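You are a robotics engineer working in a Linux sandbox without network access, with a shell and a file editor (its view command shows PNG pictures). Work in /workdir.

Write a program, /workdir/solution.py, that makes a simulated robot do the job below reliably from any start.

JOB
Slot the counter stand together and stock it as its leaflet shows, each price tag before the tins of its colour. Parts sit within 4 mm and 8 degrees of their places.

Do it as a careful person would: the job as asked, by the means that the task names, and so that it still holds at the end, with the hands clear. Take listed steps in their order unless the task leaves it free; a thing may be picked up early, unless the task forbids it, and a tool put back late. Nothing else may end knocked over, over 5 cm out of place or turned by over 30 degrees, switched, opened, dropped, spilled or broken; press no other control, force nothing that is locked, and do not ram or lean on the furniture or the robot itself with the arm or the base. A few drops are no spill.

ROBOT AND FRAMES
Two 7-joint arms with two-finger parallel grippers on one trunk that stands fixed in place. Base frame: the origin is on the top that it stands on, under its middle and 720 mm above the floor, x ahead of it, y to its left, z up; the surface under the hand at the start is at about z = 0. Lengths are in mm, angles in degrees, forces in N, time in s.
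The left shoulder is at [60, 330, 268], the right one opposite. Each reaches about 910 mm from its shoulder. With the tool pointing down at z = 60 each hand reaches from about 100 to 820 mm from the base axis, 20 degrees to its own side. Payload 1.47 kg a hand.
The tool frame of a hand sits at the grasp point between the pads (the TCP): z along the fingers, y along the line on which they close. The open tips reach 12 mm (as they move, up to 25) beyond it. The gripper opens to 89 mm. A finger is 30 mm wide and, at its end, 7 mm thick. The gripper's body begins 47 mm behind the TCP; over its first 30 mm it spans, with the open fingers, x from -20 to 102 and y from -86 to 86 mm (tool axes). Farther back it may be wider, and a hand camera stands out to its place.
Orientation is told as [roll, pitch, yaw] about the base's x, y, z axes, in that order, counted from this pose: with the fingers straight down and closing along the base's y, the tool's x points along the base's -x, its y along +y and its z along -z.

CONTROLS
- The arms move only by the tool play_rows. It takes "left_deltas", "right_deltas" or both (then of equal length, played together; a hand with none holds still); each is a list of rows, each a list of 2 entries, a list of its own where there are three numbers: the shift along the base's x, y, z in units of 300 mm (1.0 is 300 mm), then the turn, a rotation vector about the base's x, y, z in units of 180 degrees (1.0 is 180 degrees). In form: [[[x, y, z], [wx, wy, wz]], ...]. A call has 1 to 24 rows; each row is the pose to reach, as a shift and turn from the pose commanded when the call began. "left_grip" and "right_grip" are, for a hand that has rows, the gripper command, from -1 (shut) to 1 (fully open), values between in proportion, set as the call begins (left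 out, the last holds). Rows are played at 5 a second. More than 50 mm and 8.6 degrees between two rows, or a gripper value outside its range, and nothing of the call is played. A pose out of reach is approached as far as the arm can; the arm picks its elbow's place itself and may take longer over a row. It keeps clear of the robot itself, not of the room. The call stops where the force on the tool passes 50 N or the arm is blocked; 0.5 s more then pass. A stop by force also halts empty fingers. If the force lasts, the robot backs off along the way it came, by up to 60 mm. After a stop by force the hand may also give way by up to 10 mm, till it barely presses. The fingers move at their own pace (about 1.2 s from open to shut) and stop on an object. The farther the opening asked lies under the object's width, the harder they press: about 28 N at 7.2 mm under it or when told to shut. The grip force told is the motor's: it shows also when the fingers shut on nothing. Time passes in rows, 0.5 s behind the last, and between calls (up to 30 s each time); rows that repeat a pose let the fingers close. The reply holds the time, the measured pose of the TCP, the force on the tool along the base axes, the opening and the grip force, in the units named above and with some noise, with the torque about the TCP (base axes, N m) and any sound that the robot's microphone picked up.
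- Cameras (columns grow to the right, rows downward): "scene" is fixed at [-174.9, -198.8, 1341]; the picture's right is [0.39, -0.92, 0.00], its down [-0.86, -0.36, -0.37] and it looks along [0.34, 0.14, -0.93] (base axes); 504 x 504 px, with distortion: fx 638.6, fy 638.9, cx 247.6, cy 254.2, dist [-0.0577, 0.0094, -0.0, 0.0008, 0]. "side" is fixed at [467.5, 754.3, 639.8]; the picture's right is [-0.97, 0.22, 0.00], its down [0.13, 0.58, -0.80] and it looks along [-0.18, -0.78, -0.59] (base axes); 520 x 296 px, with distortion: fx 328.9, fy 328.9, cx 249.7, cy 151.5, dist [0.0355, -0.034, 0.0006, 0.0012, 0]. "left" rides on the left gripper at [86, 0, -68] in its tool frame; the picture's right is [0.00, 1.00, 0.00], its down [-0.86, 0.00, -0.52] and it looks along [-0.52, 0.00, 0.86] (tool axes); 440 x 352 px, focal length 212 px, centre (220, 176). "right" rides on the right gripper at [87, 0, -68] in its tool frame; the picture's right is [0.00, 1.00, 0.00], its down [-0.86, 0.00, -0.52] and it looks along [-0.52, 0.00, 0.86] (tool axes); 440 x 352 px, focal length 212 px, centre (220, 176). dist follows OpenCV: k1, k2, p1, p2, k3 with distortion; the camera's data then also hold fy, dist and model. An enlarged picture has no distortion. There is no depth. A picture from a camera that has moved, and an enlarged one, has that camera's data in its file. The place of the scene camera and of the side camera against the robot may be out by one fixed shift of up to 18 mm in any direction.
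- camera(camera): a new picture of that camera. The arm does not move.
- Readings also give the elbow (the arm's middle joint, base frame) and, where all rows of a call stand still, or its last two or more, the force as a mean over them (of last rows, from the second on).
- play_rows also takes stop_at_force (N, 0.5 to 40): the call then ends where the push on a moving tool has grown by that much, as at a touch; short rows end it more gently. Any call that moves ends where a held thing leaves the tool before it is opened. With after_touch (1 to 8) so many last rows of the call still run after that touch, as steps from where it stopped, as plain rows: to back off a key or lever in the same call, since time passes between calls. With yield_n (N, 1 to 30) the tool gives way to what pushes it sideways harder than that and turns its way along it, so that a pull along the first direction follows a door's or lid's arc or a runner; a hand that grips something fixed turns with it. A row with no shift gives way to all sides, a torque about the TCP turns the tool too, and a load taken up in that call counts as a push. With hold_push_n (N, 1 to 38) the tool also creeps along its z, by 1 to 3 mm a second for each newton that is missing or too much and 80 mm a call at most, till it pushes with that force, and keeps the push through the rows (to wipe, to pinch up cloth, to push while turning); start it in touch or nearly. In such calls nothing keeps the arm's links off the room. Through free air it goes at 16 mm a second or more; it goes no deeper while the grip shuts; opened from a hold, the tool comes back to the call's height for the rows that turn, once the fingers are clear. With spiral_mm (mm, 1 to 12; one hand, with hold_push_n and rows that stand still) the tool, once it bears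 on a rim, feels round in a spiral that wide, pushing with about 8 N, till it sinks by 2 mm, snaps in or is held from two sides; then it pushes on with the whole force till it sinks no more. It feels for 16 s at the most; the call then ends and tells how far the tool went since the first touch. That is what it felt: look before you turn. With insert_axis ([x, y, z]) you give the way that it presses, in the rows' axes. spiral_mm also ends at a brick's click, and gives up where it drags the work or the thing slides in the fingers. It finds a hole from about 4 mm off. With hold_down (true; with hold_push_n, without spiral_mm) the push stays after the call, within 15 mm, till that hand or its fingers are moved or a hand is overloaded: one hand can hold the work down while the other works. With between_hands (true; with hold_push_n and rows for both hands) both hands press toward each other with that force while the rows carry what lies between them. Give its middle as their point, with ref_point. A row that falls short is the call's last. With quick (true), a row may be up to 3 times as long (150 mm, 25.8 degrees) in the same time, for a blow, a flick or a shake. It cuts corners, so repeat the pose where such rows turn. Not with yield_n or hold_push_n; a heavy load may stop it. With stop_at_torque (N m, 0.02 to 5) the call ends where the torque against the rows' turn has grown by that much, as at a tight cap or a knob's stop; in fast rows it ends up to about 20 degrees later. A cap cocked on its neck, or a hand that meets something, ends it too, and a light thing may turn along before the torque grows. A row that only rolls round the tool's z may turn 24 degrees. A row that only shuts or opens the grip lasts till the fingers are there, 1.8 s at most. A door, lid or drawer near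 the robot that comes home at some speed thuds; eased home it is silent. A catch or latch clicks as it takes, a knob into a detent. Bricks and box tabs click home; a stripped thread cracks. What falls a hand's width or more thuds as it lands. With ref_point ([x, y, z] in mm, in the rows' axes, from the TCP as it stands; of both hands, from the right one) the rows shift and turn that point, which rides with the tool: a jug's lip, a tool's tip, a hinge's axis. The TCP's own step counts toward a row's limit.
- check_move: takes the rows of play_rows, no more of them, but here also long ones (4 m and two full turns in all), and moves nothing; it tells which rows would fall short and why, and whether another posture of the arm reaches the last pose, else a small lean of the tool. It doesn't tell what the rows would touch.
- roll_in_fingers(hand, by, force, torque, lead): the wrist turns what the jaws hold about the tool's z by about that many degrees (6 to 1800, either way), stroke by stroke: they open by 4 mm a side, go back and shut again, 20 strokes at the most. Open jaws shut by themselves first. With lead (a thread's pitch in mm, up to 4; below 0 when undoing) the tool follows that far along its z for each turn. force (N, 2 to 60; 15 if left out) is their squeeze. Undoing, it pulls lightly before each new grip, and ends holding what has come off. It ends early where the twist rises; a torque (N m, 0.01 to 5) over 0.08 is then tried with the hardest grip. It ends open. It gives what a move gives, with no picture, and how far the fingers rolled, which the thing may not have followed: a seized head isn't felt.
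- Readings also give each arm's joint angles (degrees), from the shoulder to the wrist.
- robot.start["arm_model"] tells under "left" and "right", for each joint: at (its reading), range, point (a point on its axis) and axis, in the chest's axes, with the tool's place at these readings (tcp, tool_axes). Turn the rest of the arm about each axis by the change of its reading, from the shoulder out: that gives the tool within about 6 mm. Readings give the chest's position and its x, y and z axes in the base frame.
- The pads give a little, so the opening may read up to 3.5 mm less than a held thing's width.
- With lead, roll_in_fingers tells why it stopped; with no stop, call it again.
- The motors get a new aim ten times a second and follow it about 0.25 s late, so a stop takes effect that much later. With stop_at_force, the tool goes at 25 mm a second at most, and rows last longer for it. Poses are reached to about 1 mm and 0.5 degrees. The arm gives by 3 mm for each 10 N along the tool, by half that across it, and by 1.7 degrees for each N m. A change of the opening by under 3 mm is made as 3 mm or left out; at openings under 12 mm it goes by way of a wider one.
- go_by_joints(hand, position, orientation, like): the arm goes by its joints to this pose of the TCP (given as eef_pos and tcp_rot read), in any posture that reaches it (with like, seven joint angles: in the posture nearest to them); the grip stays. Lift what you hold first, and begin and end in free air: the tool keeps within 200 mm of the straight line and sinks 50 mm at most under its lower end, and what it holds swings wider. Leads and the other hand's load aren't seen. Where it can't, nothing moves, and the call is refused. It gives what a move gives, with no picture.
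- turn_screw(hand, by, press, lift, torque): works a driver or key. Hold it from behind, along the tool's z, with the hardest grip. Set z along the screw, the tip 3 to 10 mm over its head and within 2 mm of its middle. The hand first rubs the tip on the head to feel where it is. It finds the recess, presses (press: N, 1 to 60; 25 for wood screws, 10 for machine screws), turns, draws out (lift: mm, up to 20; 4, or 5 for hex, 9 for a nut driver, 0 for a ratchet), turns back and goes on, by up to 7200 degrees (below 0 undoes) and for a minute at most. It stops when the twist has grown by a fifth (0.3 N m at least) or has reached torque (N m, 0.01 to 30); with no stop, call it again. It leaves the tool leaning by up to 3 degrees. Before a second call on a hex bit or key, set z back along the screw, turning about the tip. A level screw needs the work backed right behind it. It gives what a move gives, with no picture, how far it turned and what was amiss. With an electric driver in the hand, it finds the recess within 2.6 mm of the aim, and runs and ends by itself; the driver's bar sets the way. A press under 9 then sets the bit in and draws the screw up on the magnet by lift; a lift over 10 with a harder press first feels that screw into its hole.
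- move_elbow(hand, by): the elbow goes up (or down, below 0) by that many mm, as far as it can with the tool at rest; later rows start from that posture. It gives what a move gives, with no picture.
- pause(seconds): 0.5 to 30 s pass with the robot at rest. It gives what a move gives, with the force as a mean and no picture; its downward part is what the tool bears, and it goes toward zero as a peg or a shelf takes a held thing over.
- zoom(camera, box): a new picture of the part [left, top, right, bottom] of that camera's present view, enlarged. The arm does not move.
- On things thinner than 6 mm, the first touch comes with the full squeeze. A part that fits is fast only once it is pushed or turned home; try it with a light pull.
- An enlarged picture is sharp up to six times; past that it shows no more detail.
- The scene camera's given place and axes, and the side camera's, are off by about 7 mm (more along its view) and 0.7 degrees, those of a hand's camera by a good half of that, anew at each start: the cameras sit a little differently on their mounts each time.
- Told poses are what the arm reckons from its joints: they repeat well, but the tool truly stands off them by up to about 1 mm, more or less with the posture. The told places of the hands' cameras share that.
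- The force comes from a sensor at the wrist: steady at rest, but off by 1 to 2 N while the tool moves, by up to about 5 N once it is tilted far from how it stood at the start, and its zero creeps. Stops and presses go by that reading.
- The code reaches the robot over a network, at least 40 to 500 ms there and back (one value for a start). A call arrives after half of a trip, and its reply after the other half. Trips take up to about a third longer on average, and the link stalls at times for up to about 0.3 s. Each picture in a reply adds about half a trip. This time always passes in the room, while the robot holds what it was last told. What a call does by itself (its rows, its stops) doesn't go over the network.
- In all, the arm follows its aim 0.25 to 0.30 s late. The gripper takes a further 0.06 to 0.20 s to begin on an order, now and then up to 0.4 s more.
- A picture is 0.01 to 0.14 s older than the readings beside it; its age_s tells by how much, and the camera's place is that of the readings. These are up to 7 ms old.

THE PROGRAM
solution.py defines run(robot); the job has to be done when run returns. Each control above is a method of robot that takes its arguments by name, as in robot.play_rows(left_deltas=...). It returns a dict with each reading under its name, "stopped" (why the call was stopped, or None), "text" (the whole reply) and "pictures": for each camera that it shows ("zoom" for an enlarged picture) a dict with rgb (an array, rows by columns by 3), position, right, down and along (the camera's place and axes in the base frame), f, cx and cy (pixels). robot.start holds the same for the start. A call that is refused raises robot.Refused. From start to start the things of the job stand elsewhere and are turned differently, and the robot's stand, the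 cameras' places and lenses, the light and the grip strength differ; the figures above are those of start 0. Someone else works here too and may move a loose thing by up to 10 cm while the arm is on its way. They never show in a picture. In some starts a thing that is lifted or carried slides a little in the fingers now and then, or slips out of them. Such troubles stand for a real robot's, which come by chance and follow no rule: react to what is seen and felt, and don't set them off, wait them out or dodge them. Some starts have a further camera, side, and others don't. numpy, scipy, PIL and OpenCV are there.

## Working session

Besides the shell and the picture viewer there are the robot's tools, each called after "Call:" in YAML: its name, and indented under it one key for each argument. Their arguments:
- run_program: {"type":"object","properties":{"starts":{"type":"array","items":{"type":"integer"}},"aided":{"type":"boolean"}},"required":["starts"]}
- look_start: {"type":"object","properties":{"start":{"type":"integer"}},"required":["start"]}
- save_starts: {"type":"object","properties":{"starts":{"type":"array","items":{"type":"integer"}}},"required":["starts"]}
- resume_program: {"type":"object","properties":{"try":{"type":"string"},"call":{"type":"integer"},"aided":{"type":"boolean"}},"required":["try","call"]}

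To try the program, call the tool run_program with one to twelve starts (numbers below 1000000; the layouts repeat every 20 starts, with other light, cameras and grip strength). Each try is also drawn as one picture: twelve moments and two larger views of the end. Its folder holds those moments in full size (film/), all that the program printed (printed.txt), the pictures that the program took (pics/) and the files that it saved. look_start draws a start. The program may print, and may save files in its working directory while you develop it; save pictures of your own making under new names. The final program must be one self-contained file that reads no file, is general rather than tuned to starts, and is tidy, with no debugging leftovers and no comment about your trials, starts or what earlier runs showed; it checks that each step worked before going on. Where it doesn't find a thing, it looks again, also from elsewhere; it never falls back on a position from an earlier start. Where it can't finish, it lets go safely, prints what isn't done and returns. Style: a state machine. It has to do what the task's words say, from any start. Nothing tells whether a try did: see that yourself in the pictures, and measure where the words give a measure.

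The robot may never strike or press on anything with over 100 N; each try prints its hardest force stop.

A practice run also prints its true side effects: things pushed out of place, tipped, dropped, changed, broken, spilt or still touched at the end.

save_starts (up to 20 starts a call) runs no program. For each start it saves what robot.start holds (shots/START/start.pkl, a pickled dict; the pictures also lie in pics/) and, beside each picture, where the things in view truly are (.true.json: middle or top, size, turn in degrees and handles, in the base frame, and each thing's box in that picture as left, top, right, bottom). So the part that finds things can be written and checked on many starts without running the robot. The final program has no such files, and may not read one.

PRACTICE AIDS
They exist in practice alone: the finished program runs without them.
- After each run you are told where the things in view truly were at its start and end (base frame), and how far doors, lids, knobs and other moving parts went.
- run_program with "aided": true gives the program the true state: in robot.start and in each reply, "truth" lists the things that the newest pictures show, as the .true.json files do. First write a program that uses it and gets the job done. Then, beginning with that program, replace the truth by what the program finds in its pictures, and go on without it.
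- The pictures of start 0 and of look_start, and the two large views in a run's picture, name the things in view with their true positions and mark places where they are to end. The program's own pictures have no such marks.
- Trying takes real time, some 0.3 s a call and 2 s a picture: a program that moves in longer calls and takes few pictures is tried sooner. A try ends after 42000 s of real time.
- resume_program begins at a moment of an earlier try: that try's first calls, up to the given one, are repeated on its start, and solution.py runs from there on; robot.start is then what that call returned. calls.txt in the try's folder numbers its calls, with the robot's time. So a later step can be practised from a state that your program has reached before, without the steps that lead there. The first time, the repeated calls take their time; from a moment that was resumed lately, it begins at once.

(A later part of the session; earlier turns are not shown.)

```bash
cd /workdir && cat src/80_layout.py
```

```text
# ------------------------------------------------------------------ layout

SLANTS = apply(yaws(np.arange(0, 360, 45)), [(0.7, 0, 1)])[:, 0]  # directions to look down from


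def tilted(circle_part, step, tilts):
    """Turns with each of the tilts about a part's length, at headings over so many degrees."""
    return (yaws(np.arange(0, circle_part, step))[:, None] @ pose_of(turn=np.outer(tilts, X))).reshape(-1, 4, 4)


def levelled(pose):
    """The pose turned the least way, so that one of its axes stands upright."""
    axis = pose[:3, np.abs(pose[2, :3]).argmax()]
    axis = axis * np.sign(axis[2])
    return pose_of(pose[:3, 3], unit(np.cross(axis, Z)) * angle(axis, Z)) @ moved(pose, -pose[:3, 3])


def around(place, reach, height):
    """Points that fill a box on the table round a place."""
    return grid(span(reach, reach), span(reach, reach), (2, height)) + place * [1, 1, 0]


def edge_points(body, most=60):
    return apply(body.pose, body.shape.dots[thinned(len(body.shape.dots), most)])


def resting_play(part):
    """How far a part at rest may well be off from where it was seen, in its own six directions."""
    level = np.sqrt(1 - np.minimum(part.pose[2, :3] ** 2, 1))
    turns = {TIN: (0.5, 0.5, 0), TAG: (3, 1, 3)}.get(part.shape, (1, 0.4, 0.6))
    return np.r_[0.8 + 2.2 * level, turns]


def slid(tool, hold, reach):
    """Poses to which a part may have slid and turned between the pads."""
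    steps = reach * grid(span(1, 0.1), [0], span(0.6, 0.15), [0], span(1, 0.125), [0])
    return tool @ pose_of(steps[:, :3] + 12 * Z, steps[:, 3:]) @ pose_of(-12 * Z) @ hold


def held_play(hold):
    """The same for a part in the fingers, which can slide and turn between the pads."""
    across = np.minimum(np.abs(hold[1, :3]), 1)
    return np.r_[2 + 3 * np.sqrt(1 - across**2), 0.5 + 2.5 * across]


class Layout:
    """The things of the job, and the ways to find them."""

    AREA = np.array([[110, -560], [560, 560]])
    # The merits of a thing that is gone, that is where it should be, that a search may take, and beyond doubt.
    ABSENT, SURE, FOUND, PLAIN = 0.13, 0.3, 0.37, 0.55
    FOOT_PLAY = np.array([6, 6, 6, 0.6, 0.6, 3])
    CAMERA_PLAY, STATION_PLAY = np.repeat([9, 0.8], 3), np.repeat([0.6, 0.08], 3)

    def __init__(self, cell):
        self.cell = cell
        self.foot, self.leaflet = Body("stand foot", FOOT, "grey"), Body("leaflet", LEAFLET, "paper")
        self.rack, self.tray = Body("board rack", RACK, "wood"), Body("tray", TRAY, "grey")
        self.crates, self.carton = Body("crates", CRATES, "blue"), Body("carton", CARTON)
        self.boards = [Body("header board", CROSS["header"], "brown"),
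                       Body("side board", SIDE, "red"), Body("side board", SIDE, "red"),
                       Body("middle board", CROSS["middle"], "orange"), Body("front board", CROSS["front"], "cream")]
        self.tins = [Body(f"{flavour} tin", TIN, flavour) for flavour in FLAVOURS * 2]
        self.tags = [Body(f"{flavour} tag", TAG, flavour) for flavour in FLAVOURS]
        self.parts = self.boards + self.tins + self.tags
        cell.bodies += [self.foot, self.leaflet, self.rack, self.tray, self.crates, self.carton, *self.parts]
        self.overview, self.flavours, self.last_seen, self.missing = [], None, {}, set()

    def places(self, step, heights=(0,), near=None, reach=0):
        """Places all over the work area, or round one place."""
        low, high = self.AREA if near is None else near[:2] + [[-reach], [reach]]
        return grid(np.arange(low[0], high[0], step), np.arange(low[1], high[1], step), heights)

    def find(self, views, body, places, turns, play, tries=4, sure=SURE):
        """Search for a body; it is left out of the model if it isn't found."""
        body.base = None
        found = search(views, body, self.cell.known(), places, turns, play, tries) > sure
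        if not found:
            body.pose = None
        return found

    def wider_looks(self):
        """The wide views of the work area, again and again, each time with one more from elsewhere."""
        yield self.overview
        for y, side in ((0, 0.5), (-280, 0.3), (280, -0.3), (0, -0.5), (-280, -0.2), (280, 0.2)):
            station = self.cell.look(around(np.array([330, y, 0]), 170, 60), [(-0.3, side, 1)])
            self.overview += self.cell.shoot(station)
            yield self.overview

    def from_two_sides(self, points, towards, grain=0.5):
        """Views of the points from about one of the directions, and from the far side of that."""
        first = self.cell.look(points, towards)
        views = self.cell.shoot(first, points, grain)
        back = 0.6 * unit((points.mean(0) - first.pose[:3, 3]) * [1, 1, 0]) + Z
        return views + self.cell.shoot(self.cell.look(points, apply(yaws([-60, 0, 60]), [back])[:, 0]), points, grain)

    # the foot and the cameras

    def find_anywhere(self, body, headings):
        if not any(self.find(views, body, self.places(10), yaws(headings), np.array([9, 9, 0, 0, 0, 5]), 6,
                             max(0.42 - 0.04 * looks, self.SURE)) for looks, views in enumerate(self.wider_looks())):
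            raise Unseen(f"the {body.name} is not to be seen")

    def take_overview(self):
        for arm in self.cell.arms.values():
            arm.park()
        self.overview = self.cell.shoot(self.cell.station("scene"), grid(*self.AREA.T, [0]))

    def sight_foot(self, station):
        """Close views of the foot, where its corners show in the first, and how much better it fits turned about."""
        foot, start, results = self.foot, self.foot.pose, []
        wide = self.cell.shoot(station, around(foot.place, 260, 40), 3)
        station.camera.balance(wide[0])
        for turn in (0, 180):
            merit = search(wide, foot, self.cell.known(), self.places(7, near=start[:3, 3], reach=100),
                           yaws(heading(start) + turn + span(6, 6)), self.FOOT_PLAY, sunk=40)
            results.append((merit, foot.pose @ pose_of(turn=turn * Z)))
        merit, foot.pose = best_of(results)
        if merit < self.SURE:
            foot.pose = start
            return []
        views = self.cell.shoot(station, foot.corners)
        corners = views[0].pixels(apply(foot.pose, FOOT_BOX))
        foot.pose = pose_of(foot.place * [1, 1, 0], heading(foot.pose) * Z)
        return [(views, corners, results[1][0] - results[0][0])]

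    def walk_round_foot(self):
        """Sightings of the foot by the scene camera, and by each hand's camera from three sides."""
        sightings = self.sight_foot(self.cell.station("scene"))
        if not sightings:
            self.overview = [view for view in self.overview if view.camera.name in HANDS]
        for arm in self.cell.arms.values():
            for towards in ((0, 0.7, 1), (-0.55, 0, 1), (0, -0.7, 1))[::SENSE[arm.hand]]:
                station = self.cell.look(edge_points(self.foot), [towards], [arm])
                sightings += self.sight_foot(station)
                self.overview += self.cell.shoot(station)
                if not sightings:
                    raise Unseen("the stand's foot is lost from sight")
            arm.park()
        return sightings

    def foot_corners(self, views):
        """Where the foot's corners show in the first view, as these views alone have it."""
        foot, start = self.foot, self.foot.pose
        climb(views, foot, [foot], 0.6 * self.FOOT_PLAY)
        fit(views, [foot], [foot], {foot: self.FOOT_PLAY})
        corners, foot.pose = views[0].pixels(apply(foot.pose, FOOT_BOX)), start
        return corners

    def align(self, play, views, corners):
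        """Move the foot and the cameras until its corners show there in the views; returns each view's miss."""
        starts = [thing.pose for thing in play]

        def misses(state):
            for (thing, scale), start, step in zip(play.items(), starts, state.reshape(-1, 6)):
                thing.pose = start @ pose_of(*(scale * step).reshape(2, 3))
            points = apply(self.foot.pose, FOOT_BOX)
            return np.array([(view.pixels(points) - pixels) * view.pixel_size(self.foot.place)
                             for view, pixels in zip(views, corners)])

        best = least_squares(lambda state: np.append(state, misses(state)), np.zeros(6 * len(play)), loss="soft_l1")
        return norm(misses(best.x)).mean(-1)

    def calibrate(self):
        """Look at the foot from several sides, to learn where it is and how each camera sits."""
        foot = self.foot
        sightings, corners, votes = zip(*self.walk_round_foot())
        firsts = [views[0] for views in sightings]
        play = {foot: np.array([20, 20, 0.2, 0.02, 0.02, 5]), **{view.camera: self.CAMERA_PLAY for view in firsts}}
        self.align(play, firsts, corners)
        foot.pose = foot.pose @ pose_of(turn=180 * (sum(votes) > 0) * Z)
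        misses = self.align(play, firsts, [self.foot_corners(views) for views in sightings])
        agreed = [views for views, miss in zip(sightings, misses) if miss < 2]
        if any([views[0].camera.name for views in agreed].count(hand) < 2
               or apart(np.eye(4), self.cell.cameras[hand].pose)[1] > 3 for hand in HANDS):
            raise Unseen("the views of the stand's foot don't agree")
        views = sum(agreed, [])
        fit(views, [foot], [foot], {**play, **{view.station: self.STATION_PLAY for view in views}}, (1.5, 1, 0.7))

    # the surroundings

    def read_leaflet(self):
        """Find the leaflet and read from it the flavours' order, left to right."""
        cell, leaflet = self.cell, self.leaflet
        places = grid(np.arange(380, 620, 7), np.arange(-200, 460, 7), [0])
        poses = (pose_of(places)[:, None] @ yaws(span(16, 8) - 90)).reshape(-1, 4, 4)
        for views in self.wider_looks():
            if read_plan_view(views, leaflet, cell.known(), poses)[1] > 0.3:
                points = apply(leaflet.pose @ SHEET, grid((-100, 210), (0, 200), [1]))
                close = cell.shoot(cell.look(points, [(leaflet.pose @ SHEET)[:3, 2] + Z]), points, 1.2)
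                steps = grid(span(24, 3), span(24, 3), [0], [0], [0], span(12, 4))
                near = leaflet.pose @ pose_of(steps[:, :3], steps[:, 3:])
                self.flavours, score = read_plan_view(close, leaflet, cell.known(), near)
                if score > 0.5:
                    climb(close + views, leaflet, cell.known(), np.array([8, 14, 0, 0, 0, 7]))
                    return
            leaflet.pose = None
        raise Unseen("the leaflet is not to be read")

    def find_crates(self):
        """Place the crates where the views turn blue across their edges."""
        poses = pose_of(grid(np.arange(320, 560, 5), np.arange(-520, -40, 5), [0]), -90 * Z)
        inward, scores = 10 * CRATES.ways[:, [1, 0, 2]], 0
        for view in self.overview:
            blue = cv2.morphologyEx(np.float32(view.likeness("blue") > 0.3), cv2.MORPH_CLOSE, np.ones((15, 15)))
            clear = (1 - blue) * open_pixels(view, self.crates, self.cell.known(), 0)
            scores += (view.read(blue, apply(poses, CRATES.dots + inward))
                       * view.read(clear, apply(poses, CRATES.dots - inward))).mean(-1)
        if scores.max() > 0.3:
            self.crates.pose = self.carton.pose = poses[scores > 0.9 * scores.max()].mean(0)

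    def find_surroundings(self):
        self.read_leaflet()
        self.find_crates()
        self.find_anywhere(self.rack, np.arange(-180, 0, 7.5))
        self.cell.keep_out = [HEAD, LOW_ZONE]

    # loose parts

    def ways_to_rest(self, part, near, reach):
        """How a part may rest, the likeliest first: places, turns, play, and a bonus to its merit."""
        def anywhere(step, heights):
            return self.places(step, heights, near, reach)

        half = part.shape.high
        if part in self.last_seen:
            last = self.last_seen[part]
            yield last[:3, 3] + grid(span(9, 3), span(9, 3), span(4, 4)), moved(last, -last[None, :3, 3]), 3 * ANY_WAY, 0.02
        if part.shape is TIN:
            yield anywhere(6, [half[2] + 2]), yaws([-90]), (5, 5, 2, 0.5, 0.5, 0), 0.08
            yield anywhere(7, [half[1] + 2]), tilted(180, 12, [90]), (5, 2, 5, 2, 7, 0), 0
        elif part.shape is TAG:
            rail = grid(span(100, 3), [RAIL_Y], [RAIL_TOP + TAG_BRIDGE - half[2]])
            yield apply(self.tray.pose, rail), yaws([heading(self.tray.pose)]), (3, 2, 1, 1, 0.3, 1), 0.1
            yield anywhere(5, [half[2] + 2]), tilted(180, 15, [0]), (4, 4, 2, 1, 0.3, 8), 0.04
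            yield anywhere(5, [half[1] + 2]), tilted(180, 15, [90]), (4, 2, 4, 1, 8, 0.3), 0.04
            yield anywhere(5, [half[2]]), tilted(180, 15, (-60, -30, 30, 60)), (4, 4, 4, 15, 6, 10), 0
        else:
            rows = apply(self.rack.pose, grid(span(120, 6), span(100, 3), [RACK_TOP + half[2]]))
            ways = heading(self.rack.pose) + np.array([0, 180] if part.shape is SIDE else [0])
            yield rows, yaws(*(way + span(4, 2) for way in ways)), (5, 2.5, 0.5, 0.3, 0.2, 1), 0.1
            yield anywhere(10, [half[1] + 2]), tilted(360, 8, (-90, 90)), (8, 2, 8, 1, 5, 1), 0
        if part in self.last_seen or part in self.missing:
            for low in (10, 70):
                yield anywhere(12, low + np.arange(0, 60, 12)), ANY_TURN, np.repeat([min(0.3 * norm(half), 9), 10], 3), -0.04

    def find_part(self, views, part, near=None, reach=0):
        """Search for a part round a place, or all over the work area."""
        results, part.base = [(0, None)], None
        for places, turns, play, bonus in self.ways_to_rest(part, near, reach):
            merit = search(views, part, self.cell.known(), places, turns, np.array(play))
            if merit > self.FOUND:
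                results.append((merit + bonus, part.pose))
            if bonus >= 0.08 and merit + bonus > self.PLAIN + 0.2 * (part in self.last_seen):
                break
        part.pose = best_of(results)[1]
        return part.pose is not None

    def find_boards(self):
        views = self.from_two_sides(apply(self.rack.pose, grid((-130, 130), (-100, 100), (8, 130))),
                                    [(-0.15, 0.45, 1), (-0.15, -0.45, 1)])
        for board in self.boards:
            self.find_part(views, board)
        climb(views, self.rack, self.cell.known(), np.array([9, 9, 0, 0, 0, 2]))
        self.reconcile(views, [self.rack, *self.boards])

    def find_goods(self):
        for views in self.wider_looks():
            found = [tin.place for tin in self.tins if self.find_part(views, tin)]
            if len(found) > 2:
                break
        else:
            raise Unseen("the tins are not to be seen")
        middle = np.mean(found, 0) * [1, 1, 0] - 30 * X
        views = self.from_two_sides(middle + grid((-130, 110), (-140, 170), (12, 60)), [(0, 0.4, 1), (0, -0.4, 1)])
        views += [view for view in self.overview if view.camera.name == "scene"]
        for tin in self.tins:
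            if tin.pose is None or not self.confirm(views, tin, np.array([3, 3, 2, 0.3, 0.3, 0])):
                self.find_part(views, tin, middle, 230)
        self.find_tray(views, middle)
        self.reconcile(views, [self.tray, *self.tins])
        for tag in self.tags:
            self.find_part(views, tag, self.tray.place, 230)

    def find_tray(self, views, near):
        """Its rail hardly shows, so the tins tell which way it faces: they stand towards its back."""
        tray, play = self.tray, np.array([8, 8, 0, 0, 0, 4])
        if not self.find(views, tray, self.places(8, near=near, reach=80), yaws(np.arange(-180, 0, 6)), play, 4, 0.2):
            raise Unseen("the tray is not to be seen")
        if sum(apply(inv(tray.pose), tin.place)[1] for tin in self.tins if tin.pose is not None) < 0:
            tray.pose = tray.pose @ pose_of(turn=180 * Z)
            climb(views, tray, self.cell.known(), play / 2)

    def reconcile(self, views, bodies):
        """Fit the bodies and the places of the cameras together, so that the views agree."""
        bodies = [body for body in bodies if body.pose is not None]
        fit(views, bodies, self.cell.known(), {**{view.station: 2 * self.STATION_PLAY for view in views},
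                                               **{body: resting_play(body) for body in bodies}}, (3, 2, 1.5, 1))

    def lose(self, part):
        """Take a part out of the model, and remember where to look for it."""
        self.last_seen[part], self.cell.keep_out = part.pose, [HEAD, LOW_ZONE]
        part.base = None
        part.pose = None

    def confirm(self, views, part, play):
        """Fit a part to the views; it counts as lost if they don't show it about where it should be."""
        start = part.pose
        if climb(views, part, self.cell.known(), play) > self.SURE:
            if part.shape is TIN and part in self.last_seen and upside_down(views, part, self.cell.known()):
                part.pose = part.pose @ pose_of(turn=180 * X)
            return True
        part.pose = start
        self.lose(part)
        return False

    def audit(self, views):
        """Lose each loose part that the views should show but don't; True if all are there."""
        bodies, loose = self.cell.known(), self.cell.obstacles()
        missing = [part for part in self.parts
                   if part in loose and part.base is None and share_in_sight(views, part, bodies) > 0.2
                   and evidence(views, part, bodies, part.pose[None], 2).prod() < self.ABSENT**2]
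        for part in missing:
            self.lose(part)
        return not missing

    def follow(self, views, body):
        """Search round its place for a thing that holds parts, in case it has been moved."""
        bodies = self.cell.known()
        merit, start = climb(views, body, bodies, np.array([3, 3, 0, 0, 0, 1])), body.pose
        if search(views, body, bodies, self.places(6, near=body.place, reach=115),
                  yaws(heading(start) + span(40, 5)), np.array([5, 5, 0, 0, 0, 3])) < max(merit + 0.08, 0.25):
            body.pose = start

    def look_round(self, part):
        """Look closely where a part was last seen, for it and for all that has been moved; True if it is found."""
        holder = self.rack if part in self.boards else self.tray
        near = self.last_seen.get(part, holder.pose)[:3, 3]
        views = self.from_two_sides(around(near, 150, 70), CHANCE.permutation(SLANTS)[:3] + 0.4 * Z)
        self.audit(views)
        for body in (self.foot, self.rack, self.tray):
            if share_in_sight(views, body, self.cell.known()) > 0.4:
                self.follow(views, body)
        for lost in self.parts:
            if lost is part or lost.own_pose is None and lost not in self.missing:
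                self.find_part(views, lost, near, 220)
                if lost.pose is not None and norm((lost.place - near)[:2]) > 130 and not self.stands_ready(lost):
                    self.lose(lost)
        return part.pose is not None

    def seek(self, part):
        """Look for a lost part where it was last seen, and then all over the work area."""
        for arm in self.cell.arms.values():
            arm.rise()
        last = self.last_seen.get(part)
        if self.look_round(part) or self.last_seen.get(part) is not last and self.look_round(part):
            return
        self.missing.add(part)
        self.take_overview()
        for views in self.wider_looks():
            if self.find_part(views, part):
                self.lose(part)
                if self.look_round(part):
                    self.missing.remove(part)
                    break
        self.overview = []

    def study(self, part):
        """Look closely at the ends of a part that lies about, to learn just how it lies and which way up."""
        cell, views, half = self.cell, [], part.shape.high
        length = np.eye(3)[half.argmax()]
        for end in (-length, length):
            face = apply(part.pose, (half.max() + 1) * end + 0.7 * grid(*[span(1, 1)] * 3) * half * (1 - length))
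            views += cell.shoot(cell.look(face, [0.7 * part.pose[:3, :3] @ end + Z]),
                                apply(part.pose, part.shape.corners + 6 * unit(part.shape.corners)))
        results, stations = [], {view.station: self.STATION_PLAY for view in views}
        for level, turn in itertools.product((False, True), [0] if part.shape in (TIN, SIDE) else (0, 180)):
            part.pose = best_of(results or [(0, part.pose)])[1] @ pose_of(turn=turn * X)
            if level:
                part.pose = levelled(part.pose)
            turns = 0.3 + 4 * np.abs(part.pose[2, :3]) if level else (8, 4, 4)
            climb(views, part, cell.known(), np.r_[4, 4, 5, turns])
            fit(views, [part], cell.known(), {part: np.r_[3, 3, 3, turns], **stations})
            merit = evidence(views, part, cell.known(), part.pose[None], 0.3).mean()
            results.append((merit + (0.03 * part.pose[2, 2] + 0.04 * level) * (part.shape is TAG), part.pose))
        part.pose = best_of(results)[1]
        return self.confirm(views, part, 0.3 * ANY_WAY)

    def squared(self, part):
        """The part's pose without the slight tilt that its measurement may have."""
        level = levelled(part.pose)
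        return level if apart(level, part.pose)[1] < 4.5 else part.pose

    def stands_ready(self, part):
        """Whether a part stands upright; a tag has to be on the tray's rail as well."""
        pose = inv(self.tray.pose) @ part.pose
        return pose[2, 2] > 0.97 and (part.shape is not TAG or abs(pose[1, 3] - RAIL_Y) < 4 and pose[2, 3] > 21)

    def update(self, name):
        """Find what is lost, and make sure of the next part if it lies about."""
        for part in 2 * self.parts:
            if part.own_pose is None and (part.name == name or part not in self.missing):
                self.seek(part)
        parts = [part for part in self.cell.known() if part.name == name and part.base is None]
        if not parts:
            raise Unseen(f"the {name} is not to be seen")
        self.cell.keep_out = [HEAD]
        for part in parts:
            if not self.stands_ready(part) and not self.study(part):
                raise Unseen(f"the {name} is not where it was")

    # the stand

    def built(self):
        return [self.foot] + [part for part in self.parts if part.base is self.foot]

    def stand_shows(self, views):
        """Fit the stand to the views; True if they show it about where it should be."""
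        foot, bodies = self.foot, self.cell.known()
        fit(views, self.built(), bodies, {foot: np.array([3, 3, 0.5, 0, 0, 0.6])}, (4, 2.5, 1.5))
        merits = [merit_of(views, body, bodies) for body in self.built() if share_in_sight(views, body, bodies) > 0.1]
        return bool(merits) and max(np.median(merits), merits[0] - 0.1) > self.SURE

    def follow_foot(self, views):
        """Make sure where the stand is; it may have been moved."""
        foot = self.foot
        foot.pose = start = pose_of(foot.place * [1, 1, 0], heading(foot.pose) * Z)
        if not self.stand_shows(views):
            self.follow(views, foot)
            if not self.stand_shows(views):
                foot.pose = start
                raise Unseen("the stand is not where it was")

    def look_at_stand(self):
        """Views of all that is built, from the front and from behind."""
        self.follow_foot(self.cell.shoot(self.cell.look(around(self.foot.place, 190, 60), [Z])))
        points = np.vstack([edge_points(body, 16) for body in self.built()])
        return self.from_two_sides(points, [Z - 0.7 * self.foot.pose[:3, 1]])

    def gauge(self, views, part, play, poses=()):
        """Measure a part against the stand, in the frame of the first view; returns the part's merit."""
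        foot, bodies = self.foot, self.cell.known()
        frames = {foot: np.array([3, 3, 1, 0.1, 0.1, 0.6]),
                  **{view.station: 3 * self.STATION_PLAY for view in views if view.station is not views[0].station}}
        fit(views, self.built(), bodies, frames, (4, 2.5, 1.5))
        results = [(climb(views, part, bodies, play), part.pose)]
        if len(poses):
            scan(views, part, bodies, poses, 1.5)
            results.append((climb(views, part, bodies, play / 2) - 0.01, part.pose))
        part.pose = best_of(results)[1]
        fit(views, [*self.built(), part], bodies, {**frames, part: play / 2}, (1.5, 1, 0.7))
        return merit_of(views, part, bodies)
```

```bash
cd /workdir && cat src/50_arm.py src/60_cell.py
```

```text
# -------------------------------------------------------------------- arms

class Setback(Exception):
    """A step did not work; the state machine looks again and tries anew."""


class Unseen(Setback):
    """Something could not be brought into view."""


def ball_gaps(middles, radii, others, other_radii):
    """Least gap, for each set of balls in middles (n, k, 3), to the other balls."""
    squares = ((middles**2).sum(-1)[..., None] + (others**2).sum(-1)[..., None, :]
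               - 2 * middles @ np.swapaxes(others, -1, -2))
    return (np.sqrt(np.maximum(squares, 0)) - radii[:, None] - other_radii).min((-1, -2))


def room_for(middles, radii, bodies, within=40):
    """Least gap, up to `within`, from each set of balls (n, k, 3) to the bodies."""
    room = np.full(len(middles), float(within))
    reach = within + np.max(radii)
    low, high = middles.min(1) - reach, middles.max(1) + reach
    for body in bodies:
        corners = body.corners
        near = ((low < corners.max(0)) & (high > corners.min(0))).all(-1) & (room > -5)
        if near.any():
            room[near] = np.minimum(room[near], (body.distance(middles[near], reach) - radii).min(-1))
    return room


def hand_room(tools, gap, bodies, within=40):
    """Least gap from the gripper, at each tool pose, to the bodies and the table."""
    middles, radii = gripper_balls(round(gap))
    middles = apply(tools, middles)
    return np.minimum(room_for(middles, radii, bodies, within), (middles[..., 2] - radii).min(-1))


def hand_balls(tools, gap):
    """A few large balls round the gripper."""
    balls = np.array([(0, 14, 0, 26), (0, -14, 0, 26), (0, 36, -48, 28), (0, -36, -48, 28),
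                      (0, 0, -105, 54), (88, 0, -80, 24)], float)
    balls[:, 1] += np.sign(balls[:, 1]) * max(gap - 50, 0) * 0.6
    return apply(tools, balls[:, :3]), balls[:, 3]


def cheapest_way(costs, free, most_trials=150):
    """The stops from 0 to 1 on the cheapest way whose legs are all free, or None."""
    free = lru_cache(maxsize=None)(free)
    for _ in range(most_trials):
        before, way = dijkstra(costs, indices=0, return_predecessors=True)[1], [1]
        while way[0] > 0:
            way.insert(0, before[way[0]])
        if way[0] < 0:
            break
        legs = list(zip(way[:-1], way[1:]))
        blocked = next((leg for leg in legs[-1:] + legs if not free(*leg)), None)
        if blocked is None:
            return way
        costs[blocked] = np.inf
    return None


class Balls:
    """An arm's links as they stand in a camera's way."""

    def __init__(self, middles, radii):
        self.middles, self.radii = middles, radii

    def hides(self, eye, points, grown):
        rays, middles = unit(points - eye), self.middles - eye
        nearest = np.clip(rays @ middles.T, 0, norm(points - eye)[:, None])[..., None] * rays[:, None]
        return (norm(nearest - middles) < self.radii + grown).any(-1)


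class Arm:
    """One arm: its readings, its clearance in the model, and its moves."""

    TRAVEL_ROOM, LEAST_ROOM = 25, 12
    CARRIAGES = ((-45, 105, 120), (-38, 120, 98), (-12, 92, 100))  # lean, bend and nod to swing round with
    RESTS = ([(swing, -45, 0, 105, 0, 120) for swing in (-35, 0)]
             + [(swing, -15, 0, 70, 0, 125) for swing in (-10, -35, -65, -95, -125)])

    def __init__(self, cell, hand):
        self.cell, self.hand = cell, hand
        self.load, self.hold = None, None  # the part in the fingers and its pose in the tool frame
        self.sore_spots = []  # tool poses at which something went wrong
        self.target = self.tool  # the pose last commanded, from which rows count
        self.trail = []  # the postures by which the arm last came

    def reading(self, name):
        return np.array(self.cell.readings[f"{self.hand}_{name}"], float)

    @property
    def other(self):
        return next(arm for arm in self.cell.arms.values() if arm is not self)

    @property
    def tool(self):
        turn = Rotation.from_euler("xyz", self.reading("tcp_rot"), degrees=True)
        return pose_of(self.reading("eef_pos"), turn.as_rotvec(degrees=True)) @ DOWN

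    @property
    def joints(self):
        return self.reading("joint angles")

    @property
    def gap(self):
        return float(np.clip(self.reading("finger_gap"), 0, FULL_GAP))

    @property
    def force(self):
        return self.reading("ft_force")

    def screens(self):
        """The parts of this arm that may hide something."""
        return [Balls(*arm_balls(self.hand, self.joints))] + [
            Body("gripper", shape, pose=self.tool) for shape in (fingers(round(self.gap)), HOUSING)]

    # clearance

    def balls(self, joints):
        """Balls round the whole arm, from its column to its load."""
        tools = link_poses(self.hand, joints)[-1]
        sets = [arm_balls(self.hand, joints), hand_balls(tools, self.gap)]
        if self.load is not None:
            spots = grid(*(span(half - 14, 30) if half > 25 else [0] for half in self.load.shape.high))
            sets.append((apply(tools @ self.hold, spots), np.full(len(spots), 22)))
        middles, radii = zip(*sets)
        return np.concatenate(middles, -2), np.concatenate(radii)

    def elbow_room(self, joints, other_joints, count=None):
        """Least gap, in each posture, to the other arm in the given one, or to so many of its first balls."""
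        middles, radii = self.other.balls(other_joints)
        return ball_gaps(*self.balls(joints), middles[:count], radii[:count]) - SELF_MARGIN

    def link_room(self, joints, bodies):
        """Least gap, in each posture, from the links to the bodies and from the hand to its own column."""
        middles, radii = self.balls(joints)
        column, links = len(LINK_BALLS[0] + LINK_BALLS[1]), sum(map(len, LINK_BALLS.values()))
        return np.minimum(room_for(middles[:, column:links], radii[column:links], bodies),
                          ball_gaps(middles[:, links:], radii[links:], middles[:, :column], radii[:column]))

    def room(self, joints, alone=False):
        """Least gap, in each posture, from the arm and its load to all else; if `alone`, the other arm gives way."""
        tools, bodies = link_poses(self.hand, joints)[-1], self.cell.obstacles()
        room = np.minimum(self.link_room(joints, bodies), hand_room(tools, self.gap, bodies))
        room = np.minimum(room, self.elbow_room(joints, self.other.joints, len(LINK_BALLS[0]) if alone else None))
        if self.load is not None:
            points = apply(tools @ self.hold, self.load.shape.feelers[::2])
            room = np.minimum(room, np.minimum(room_for(points, 0, bodies), points[..., 2].min(-1)))
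        return room

    # routes

    def stretch(self, start, end):
        """Postures, some 20 mm or 4 degrees of the tool apart, on the straight way in joint space."""
        tools = link_poses(self.hand, np.linspace(start, end, 11))[-1]
        shift, turn = apart(tools[:-1], tools[1:])
        return np.linspace(start, end, int(np.maximum(shift / 20, turn / 4).sum()) + 3)

    def stops_between(self, ends, scattered):
        """The two end postures, then others through which a way between them may lead."""
        stops = [*ends, *self.trail]
        for joints in ends:
            raised = posture(self.hand, moved(link_poses(self.hand, joints)[-1], np.outer((50, 110, 180, 260), Z)))
            stops += [stop for stop in raised if np.abs(stop - joints).max() < 70]
        for swing, roll in (*ends[:, ::6], *grid([42], np.linspace(*ends[:, 6], 3))):
            stops += [(swing, lean, 0, bend, 0, nod, roll) for lean, bend, nod in self.CARRIAGES]
        more = CHANCE.choice(stops, scattered) + CHANCE.normal(0, (18, 12, 0, 14, 20, 20, 35), (scattered, 7))
        return np.vstack([stops, more[in_range(more)]])

    def route(self, goal, alone=False):
        """Postures that lead from here to the goal posture with room all round, or None."""
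        ends = np.array([self.joints, goal])
        end_tools, end_room = link_poses(self.hand, ends)[-1], self.room(ends, alone)

        def roomy(joints, wanted):
            """Whether each posture has the wanted room, or near an end about as much as there is."""
            shift, turn = (values.reshape(2, -1) for values in apart(
                np.repeat(end_tools, len(joints), 0), np.tile(link_poses(self.hand, joints)[-1], (2, 1, 1))))
            need = np.minimum(0.7 * end_room, end_room - 2)[:, None] + 0.003 * wanted * (shift + 2 * turn)
            return self.room(joints, alone) >= np.minimum(need.min(0), wanted)

        def free(start, end, wanted):
            joints = self.stretch(start, end)
            return all(roomy(joints[first::3], wanted).all() for first in (1, 2, 0))

        for wanted, scattered in ((self.TRAVEL_ROOM, 0), (self.TRAVEL_ROOM, 60), (self.LEAST_ROOM, 90)):
            stops = self.stops_between(ends, scattered)
            stops = np.vstack([ends, stops[2:][roomy(stops[2:], wanted)]])
            costs = np.abs((stops[:, None] - stops) * [1.6, 1.4, 1, 1.4, 1, 1, 1])
            costs = costs.max(-1) + 0.2 * costs.sum(-1) + 15 + 0.004 * bool(scattered) * costs.max(-1) ** 2
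            if self.load is not None:
                costs += 0.3 * link_poses(self.hand, stops)[-1][:, 2, 3]
            way = cheapest_way(costs, lambda first, second: free(stops[first], stops[second], wanted))
            if way:
                return stops[way]
        return None

    # moves by the joints

    def arrived(self, tool, reply, slack=8):
        there = not reply["stopped"] and apart(self.tool, tool)[0] < slack
        self.target = tool if there else self.tool
        return there

    def follow(self, way):
        if way is None:
            raise Setback(f"the {self.hand} arm has no free way")
        self.trail = way
        for start, end in zip(way[:-1], way[1:]):
            for joints in strides(start, end, careful=self.cell.whim > 0):
                tool = link_poses(self.hand, joints)[-1]
                turn = Rotation.from_matrix((tool @ DOWN)[:3, :3]).as_euler("xyz", degrees=True)
                reply = self.cell.call("go_by_joints", hand=self.hand, position=tool[:3, 3].tolist(),
                                       orientation=turn.tolist(), like=joints.tolist())
                if not self.arrived(tool, reply) or np.abs(self.joints - joints).max() > 40:
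                    raise Setback(f"the {self.hand} arm did not keep to its way")

    def travel(self, goal, *later):
        """Go through free air to a posture; the other arm makes way, also for the later ones."""
        needed = np.array([goal, *later])
        if np.isnan(needed).any():
            raise Setback(f"a pose is out of the {self.hand} arm's reach")
        way = self.route(goal) if self.elbow_room(needed, self.other.joints).min() > self.TRAVEL_ROOM else None
        if way is None:
            way = self.route(goal, alone=True)
            if way is not None:
                self.other.make_way(np.vstack([needed, *map(self.stretch, way[:-1], way[1:])]))
                way = self.route(goal)
        self.follow(way)

    def rests(self):
        """Drawn-in postures beside the work, with the wrist's roll as it is."""
        return np.array([(*rest, np.clip(self.joints[6], -140, 140)) for rest in self.RESTS])

    def make_way(self, postures):
        """Go to a rest that leaves room for these postures of the other arm."""
        rests = sorted(self.rests(), key=lambda rest: -min(self.other.elbow_room(postures, rest).min(), 60))
        if np.abs(rests[0] - self.joints).max() > 5:
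            self.follow(next((way for way in map(self.route, rests) if way is not None), None))

    def park(self):
        self.make_way(self.other.joints[None])

    def draw_in(self):
        """Bring the hand up and back to its own column, through the space that the arm fills."""
        out = self.tool[:3, 3] - shoulder(self.hand)
        swing = SENSE[self.hand] * np.degrees(np.arctan2(out[1], out[0]))
        self.follow(np.array([self.joints, [swing, *self.rests()[0, 1:]]]))

    # moves of the tool

    def play(self, tools, gap=None, **options):
        """Go through the tool poses, a row each; True if the move was stopped."""
        if gap is not None:
            options[f"{self.hand}_grip"] = float(np.clip(2 * gap / FULL_GAP - 1, -1, 1))
        for first in range(0, len(tools), 22):
            some, here = tools[first:first + 22], self.target
            rows = np.stack([(some - here)[:, :3, 3] / 300, turn_of(some @ inv(here)) / 180], 1)
            reply = self.cell.call("play_rows", **{f"{self.hand}_deltas": rows.tolist()}, **options)
            if not self.arrived(some[-1], reply, 8 + 0.5 * options.get("stop_at_force", 0)):
                return True
        return False

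    def glide(self, tool, step=30, **options):
        """Go straight to the tool pose, `step` mm a row; True if the move was stopped."""
        here = self.target
        shift, turn = tool[:3, 3] - here[:3, 3], turn_of(inv(here) @ tool)
        count = int(max(norm(shift) / step, norm(turn) / min(7.5, step))) + 1
        parts = np.arange(1, count + 1)[:, None] / count
        return self.play(moved(here @ pose_of(turn=parts * turn), parts * shift), **options)

    def feel_to(self, tool, step=5, force=6):
        """Go straight to the tool pose, slowly; something in the way is a setback."""
        if self.glide(tool, step, stop_at_force=force):
            raise Setback(f"the {self.hand} hand met something")

    def set_gap(self, gap):
        if abs(gap - self.gap) > 1:
            self.play(self.target[None], gap)

    def rise(self):
        """Lift the hand straight out of any tight place."""
        tools = moved(self.tool, np.outer(np.arange(0, 260, 20), way_up(self.tool)))
        joints = posture(self.hand, tools)
        joints[0] = self.joints
        tools, joints = tools[~np.isnan(joints[:, 0])], joints[~np.isnan(joints[:, 0])]
        free = np.minimum(self.room(joints, alone=True), self.TRAVEL_ROOM).argmax()
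        if free:
            with suppress(Setback):
                self.glide(tools[free], 10)


# -------------------------------------------------------------------- cell

class Cell:
    """The robot, its cameras, and the model of what stands round it."""

    def __init__(self, robot):
        self.robot, self.readings = robot, dict(robot.start)
        self.arms = {hand: Arm(self, hand) for hand in HANDS}
        self.whim = 0  # how much chance has a say in where to look from
        self.forget()
        self.mounts = {hand: inv(arm.tool) @ self.cameras[hand].whole.eye for hand, arm in self.arms.items()}

    def forget(self):
        """Know nothing but the robot, and its cameras as they are told."""
        self.cameras = {name: Camera(name, picture) for name, picture in self.robot.start["pictures"].items()}
        self.bodies = [Body("pole", POLE, pose=np.eye(4))]
        self.keep_out = [HEAD, LOW_ZONE, TALL_ZONE]

    def call(self, control, **arguments):
        try:
            reply = getattr(self.robot, control)(**arguments)
        except self.robot.Refused as refusal:
            raise Setback(f"{control} was refused: {refusal}") from refusal
        self.readings.update(reply)
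        for arm in self.arms.values():
            if arm.load is not None:
                arm.load.pose = arm.tool @ arm.hold
        return reply

    def known(self):
        return [body for body in self.bodies if body.own_pose is not None]

    def obstacles(self):
        loads = [arm.load for arm in self.arms.values()]
        return [body for body in self.known() if body not in loads] + [
            Body("zone", shape, pose=np.eye(4)) for shape in self.keep_out]

    def station(self, name):
        camera = self.cameras[name]
        if name in HANDS:
            camera.whole.station.pose = self.arms[name].tool @ self.mounts[name]
        return Station(camera, camera.whole.station.pose,
                       [screen for arm in self.arms.values() for screen in arm.screens()])

    def shoot(self, station, points=None, grain=0.5):
        """Up to four enlarged views that cover the points, at about `grain` mm a pixel or finer."""
        whole = station.camera.whole
        boxes = [np.r_[0, 0, whole.size]]
        if points is not None:
            pixels, margin = whole.pixels(points), 2 + 8 / whole.pixel_size(points.mean(0))
            low = np.clip(pixels.min(0) - margin, 0, whole.size)
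            size = np.clip(pixels.max(0) + margin, 0, whole.size) - low
            zoom = np.clip(whole.pixel_size(points.mean(0)) / grain, 1, 6)
            counts = np.clip(np.ceil(size * zoom / whole.size - 0.2), 1, 2)
            half = whole.size * np.clip((size / counts / whole.size).max(), 1 / 6, 1) / 2
            middles = np.clip(low + (grid(*map(np.arange, counts)) + 0.5) * size / counts, half, whole.size - half)
            boxes = np.hstack([middles - half, middles + half])
        return [View(station, self.call("zoom", camera=station.camera.name, box=box.tolist())["pictures"]["zoom"])
                for box in boxes]

    def viewpoints(self, arm, points, towards):
        """Postures from which the arm's camera sees the points, each with a cost, the best first."""
        middle = (points.min(0) + points.max(0)) / 2
        nearest = max(1.7 * norm(points - middle).max(), 190)
        ways = grid(np.arange(0, 360, 20), (15, 30, 45, 60))
        ways = np.vstack([Rotation.from_euler("ZY", ways, degrees=True).apply(Z), unit(towards)])
        offsets = np.vstack([ways * (nearest + more) for more in (0, 70, 160, 270)])
        bodies = [*self.known(), Balls(*arm_balls(arm.other.hand, arm.other.joints)), *arm.other.screens()[1:]]
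        here = arm.tool @ self.mounts[arm.hand]
        into_tool = inv(self.mounts[arm.hand] @ pose_of(turn=10 * X))
        rolls = pose_of(turn=np.outer(np.arange(0, 360, 20), Z))
        joints, costs = [], []
        for index, offset in enumerate([here[:3, 3] - middle, *offsets]):
            astray = angle(offset, np.array(towards)).min()
            if astray > 75:
                continue
            tools = frame(middle + offset, X, -offset) @ rolls @ into_tool if index else arm.tool[None]
            postures = posture(arm.hand, tools) if index else arm.joints[None]
            usable = ~np.isnan(postures[:, 0])
            if not usable.any():
                continue
            hidden = np.any([body.hides(middle + offset, points, -0.3) for body in bodies], 0)
            local = apply(inv(tools[usable] @ self.mounts[arm.hand]), points)
            beside = (np.abs(local[..., :2] / np.maximum(local[..., 2:], 1) + (0, 0.2)) > (1, 0.62)).any(-1)
            joints.append(postures[usable])
            costs.append(astray + 90 * (hidden | beside).mean(-1) + 0.03 * norm(offset) + 10 * bool(index)
                         + self.whim * CHANCE.random()
                         + 0.05 * np.abs(postures[usable] - arm.joints).max(-1)
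                         + 0.1 * angle(tools[usable, :3, 2], -Z)
                         + 0.08 * np.maximum(SENSE[arm.hand] * tools[usable, 1, 3], 0))
        if not costs:
            return []
        joints, costs = np.vstack(joints), np.concatenate(costs)
        return [(costs[index], arm, joints[index]) for index in np.argsort(costs)]

    def look(self, points, towards, arms=None, busy=None):
        """Bring a hand's camera to where it sees the points, from about one of the directions.

        With `busy`, the other arm stays where it is and keeps room for these postures.
        """
        choices = [choice for arm in arms or self.arms.values()
                   for choice in self.viewpoints(arm, points[thinned(len(points), 60)], towards)]
        tries = 0
        for _, arm, joints in sorted(choices, key=lambda choice: choice[0]):
            if busy is not None and arm.other.elbow_room(busy, joints).min() < 35:
                continue
            if np.array_equal(joints, arm.joints):
                return self.station(arm.hand)
            if tries < 5 and arm.room(joints[None], busy is None)[0] > 35:
                tries += 1
                if arm.route(joints, busy is None) is not None:
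                    arm.travel(joints)
                    return self.station(arm.hand)
        raise Unseen("no place to look from")
```

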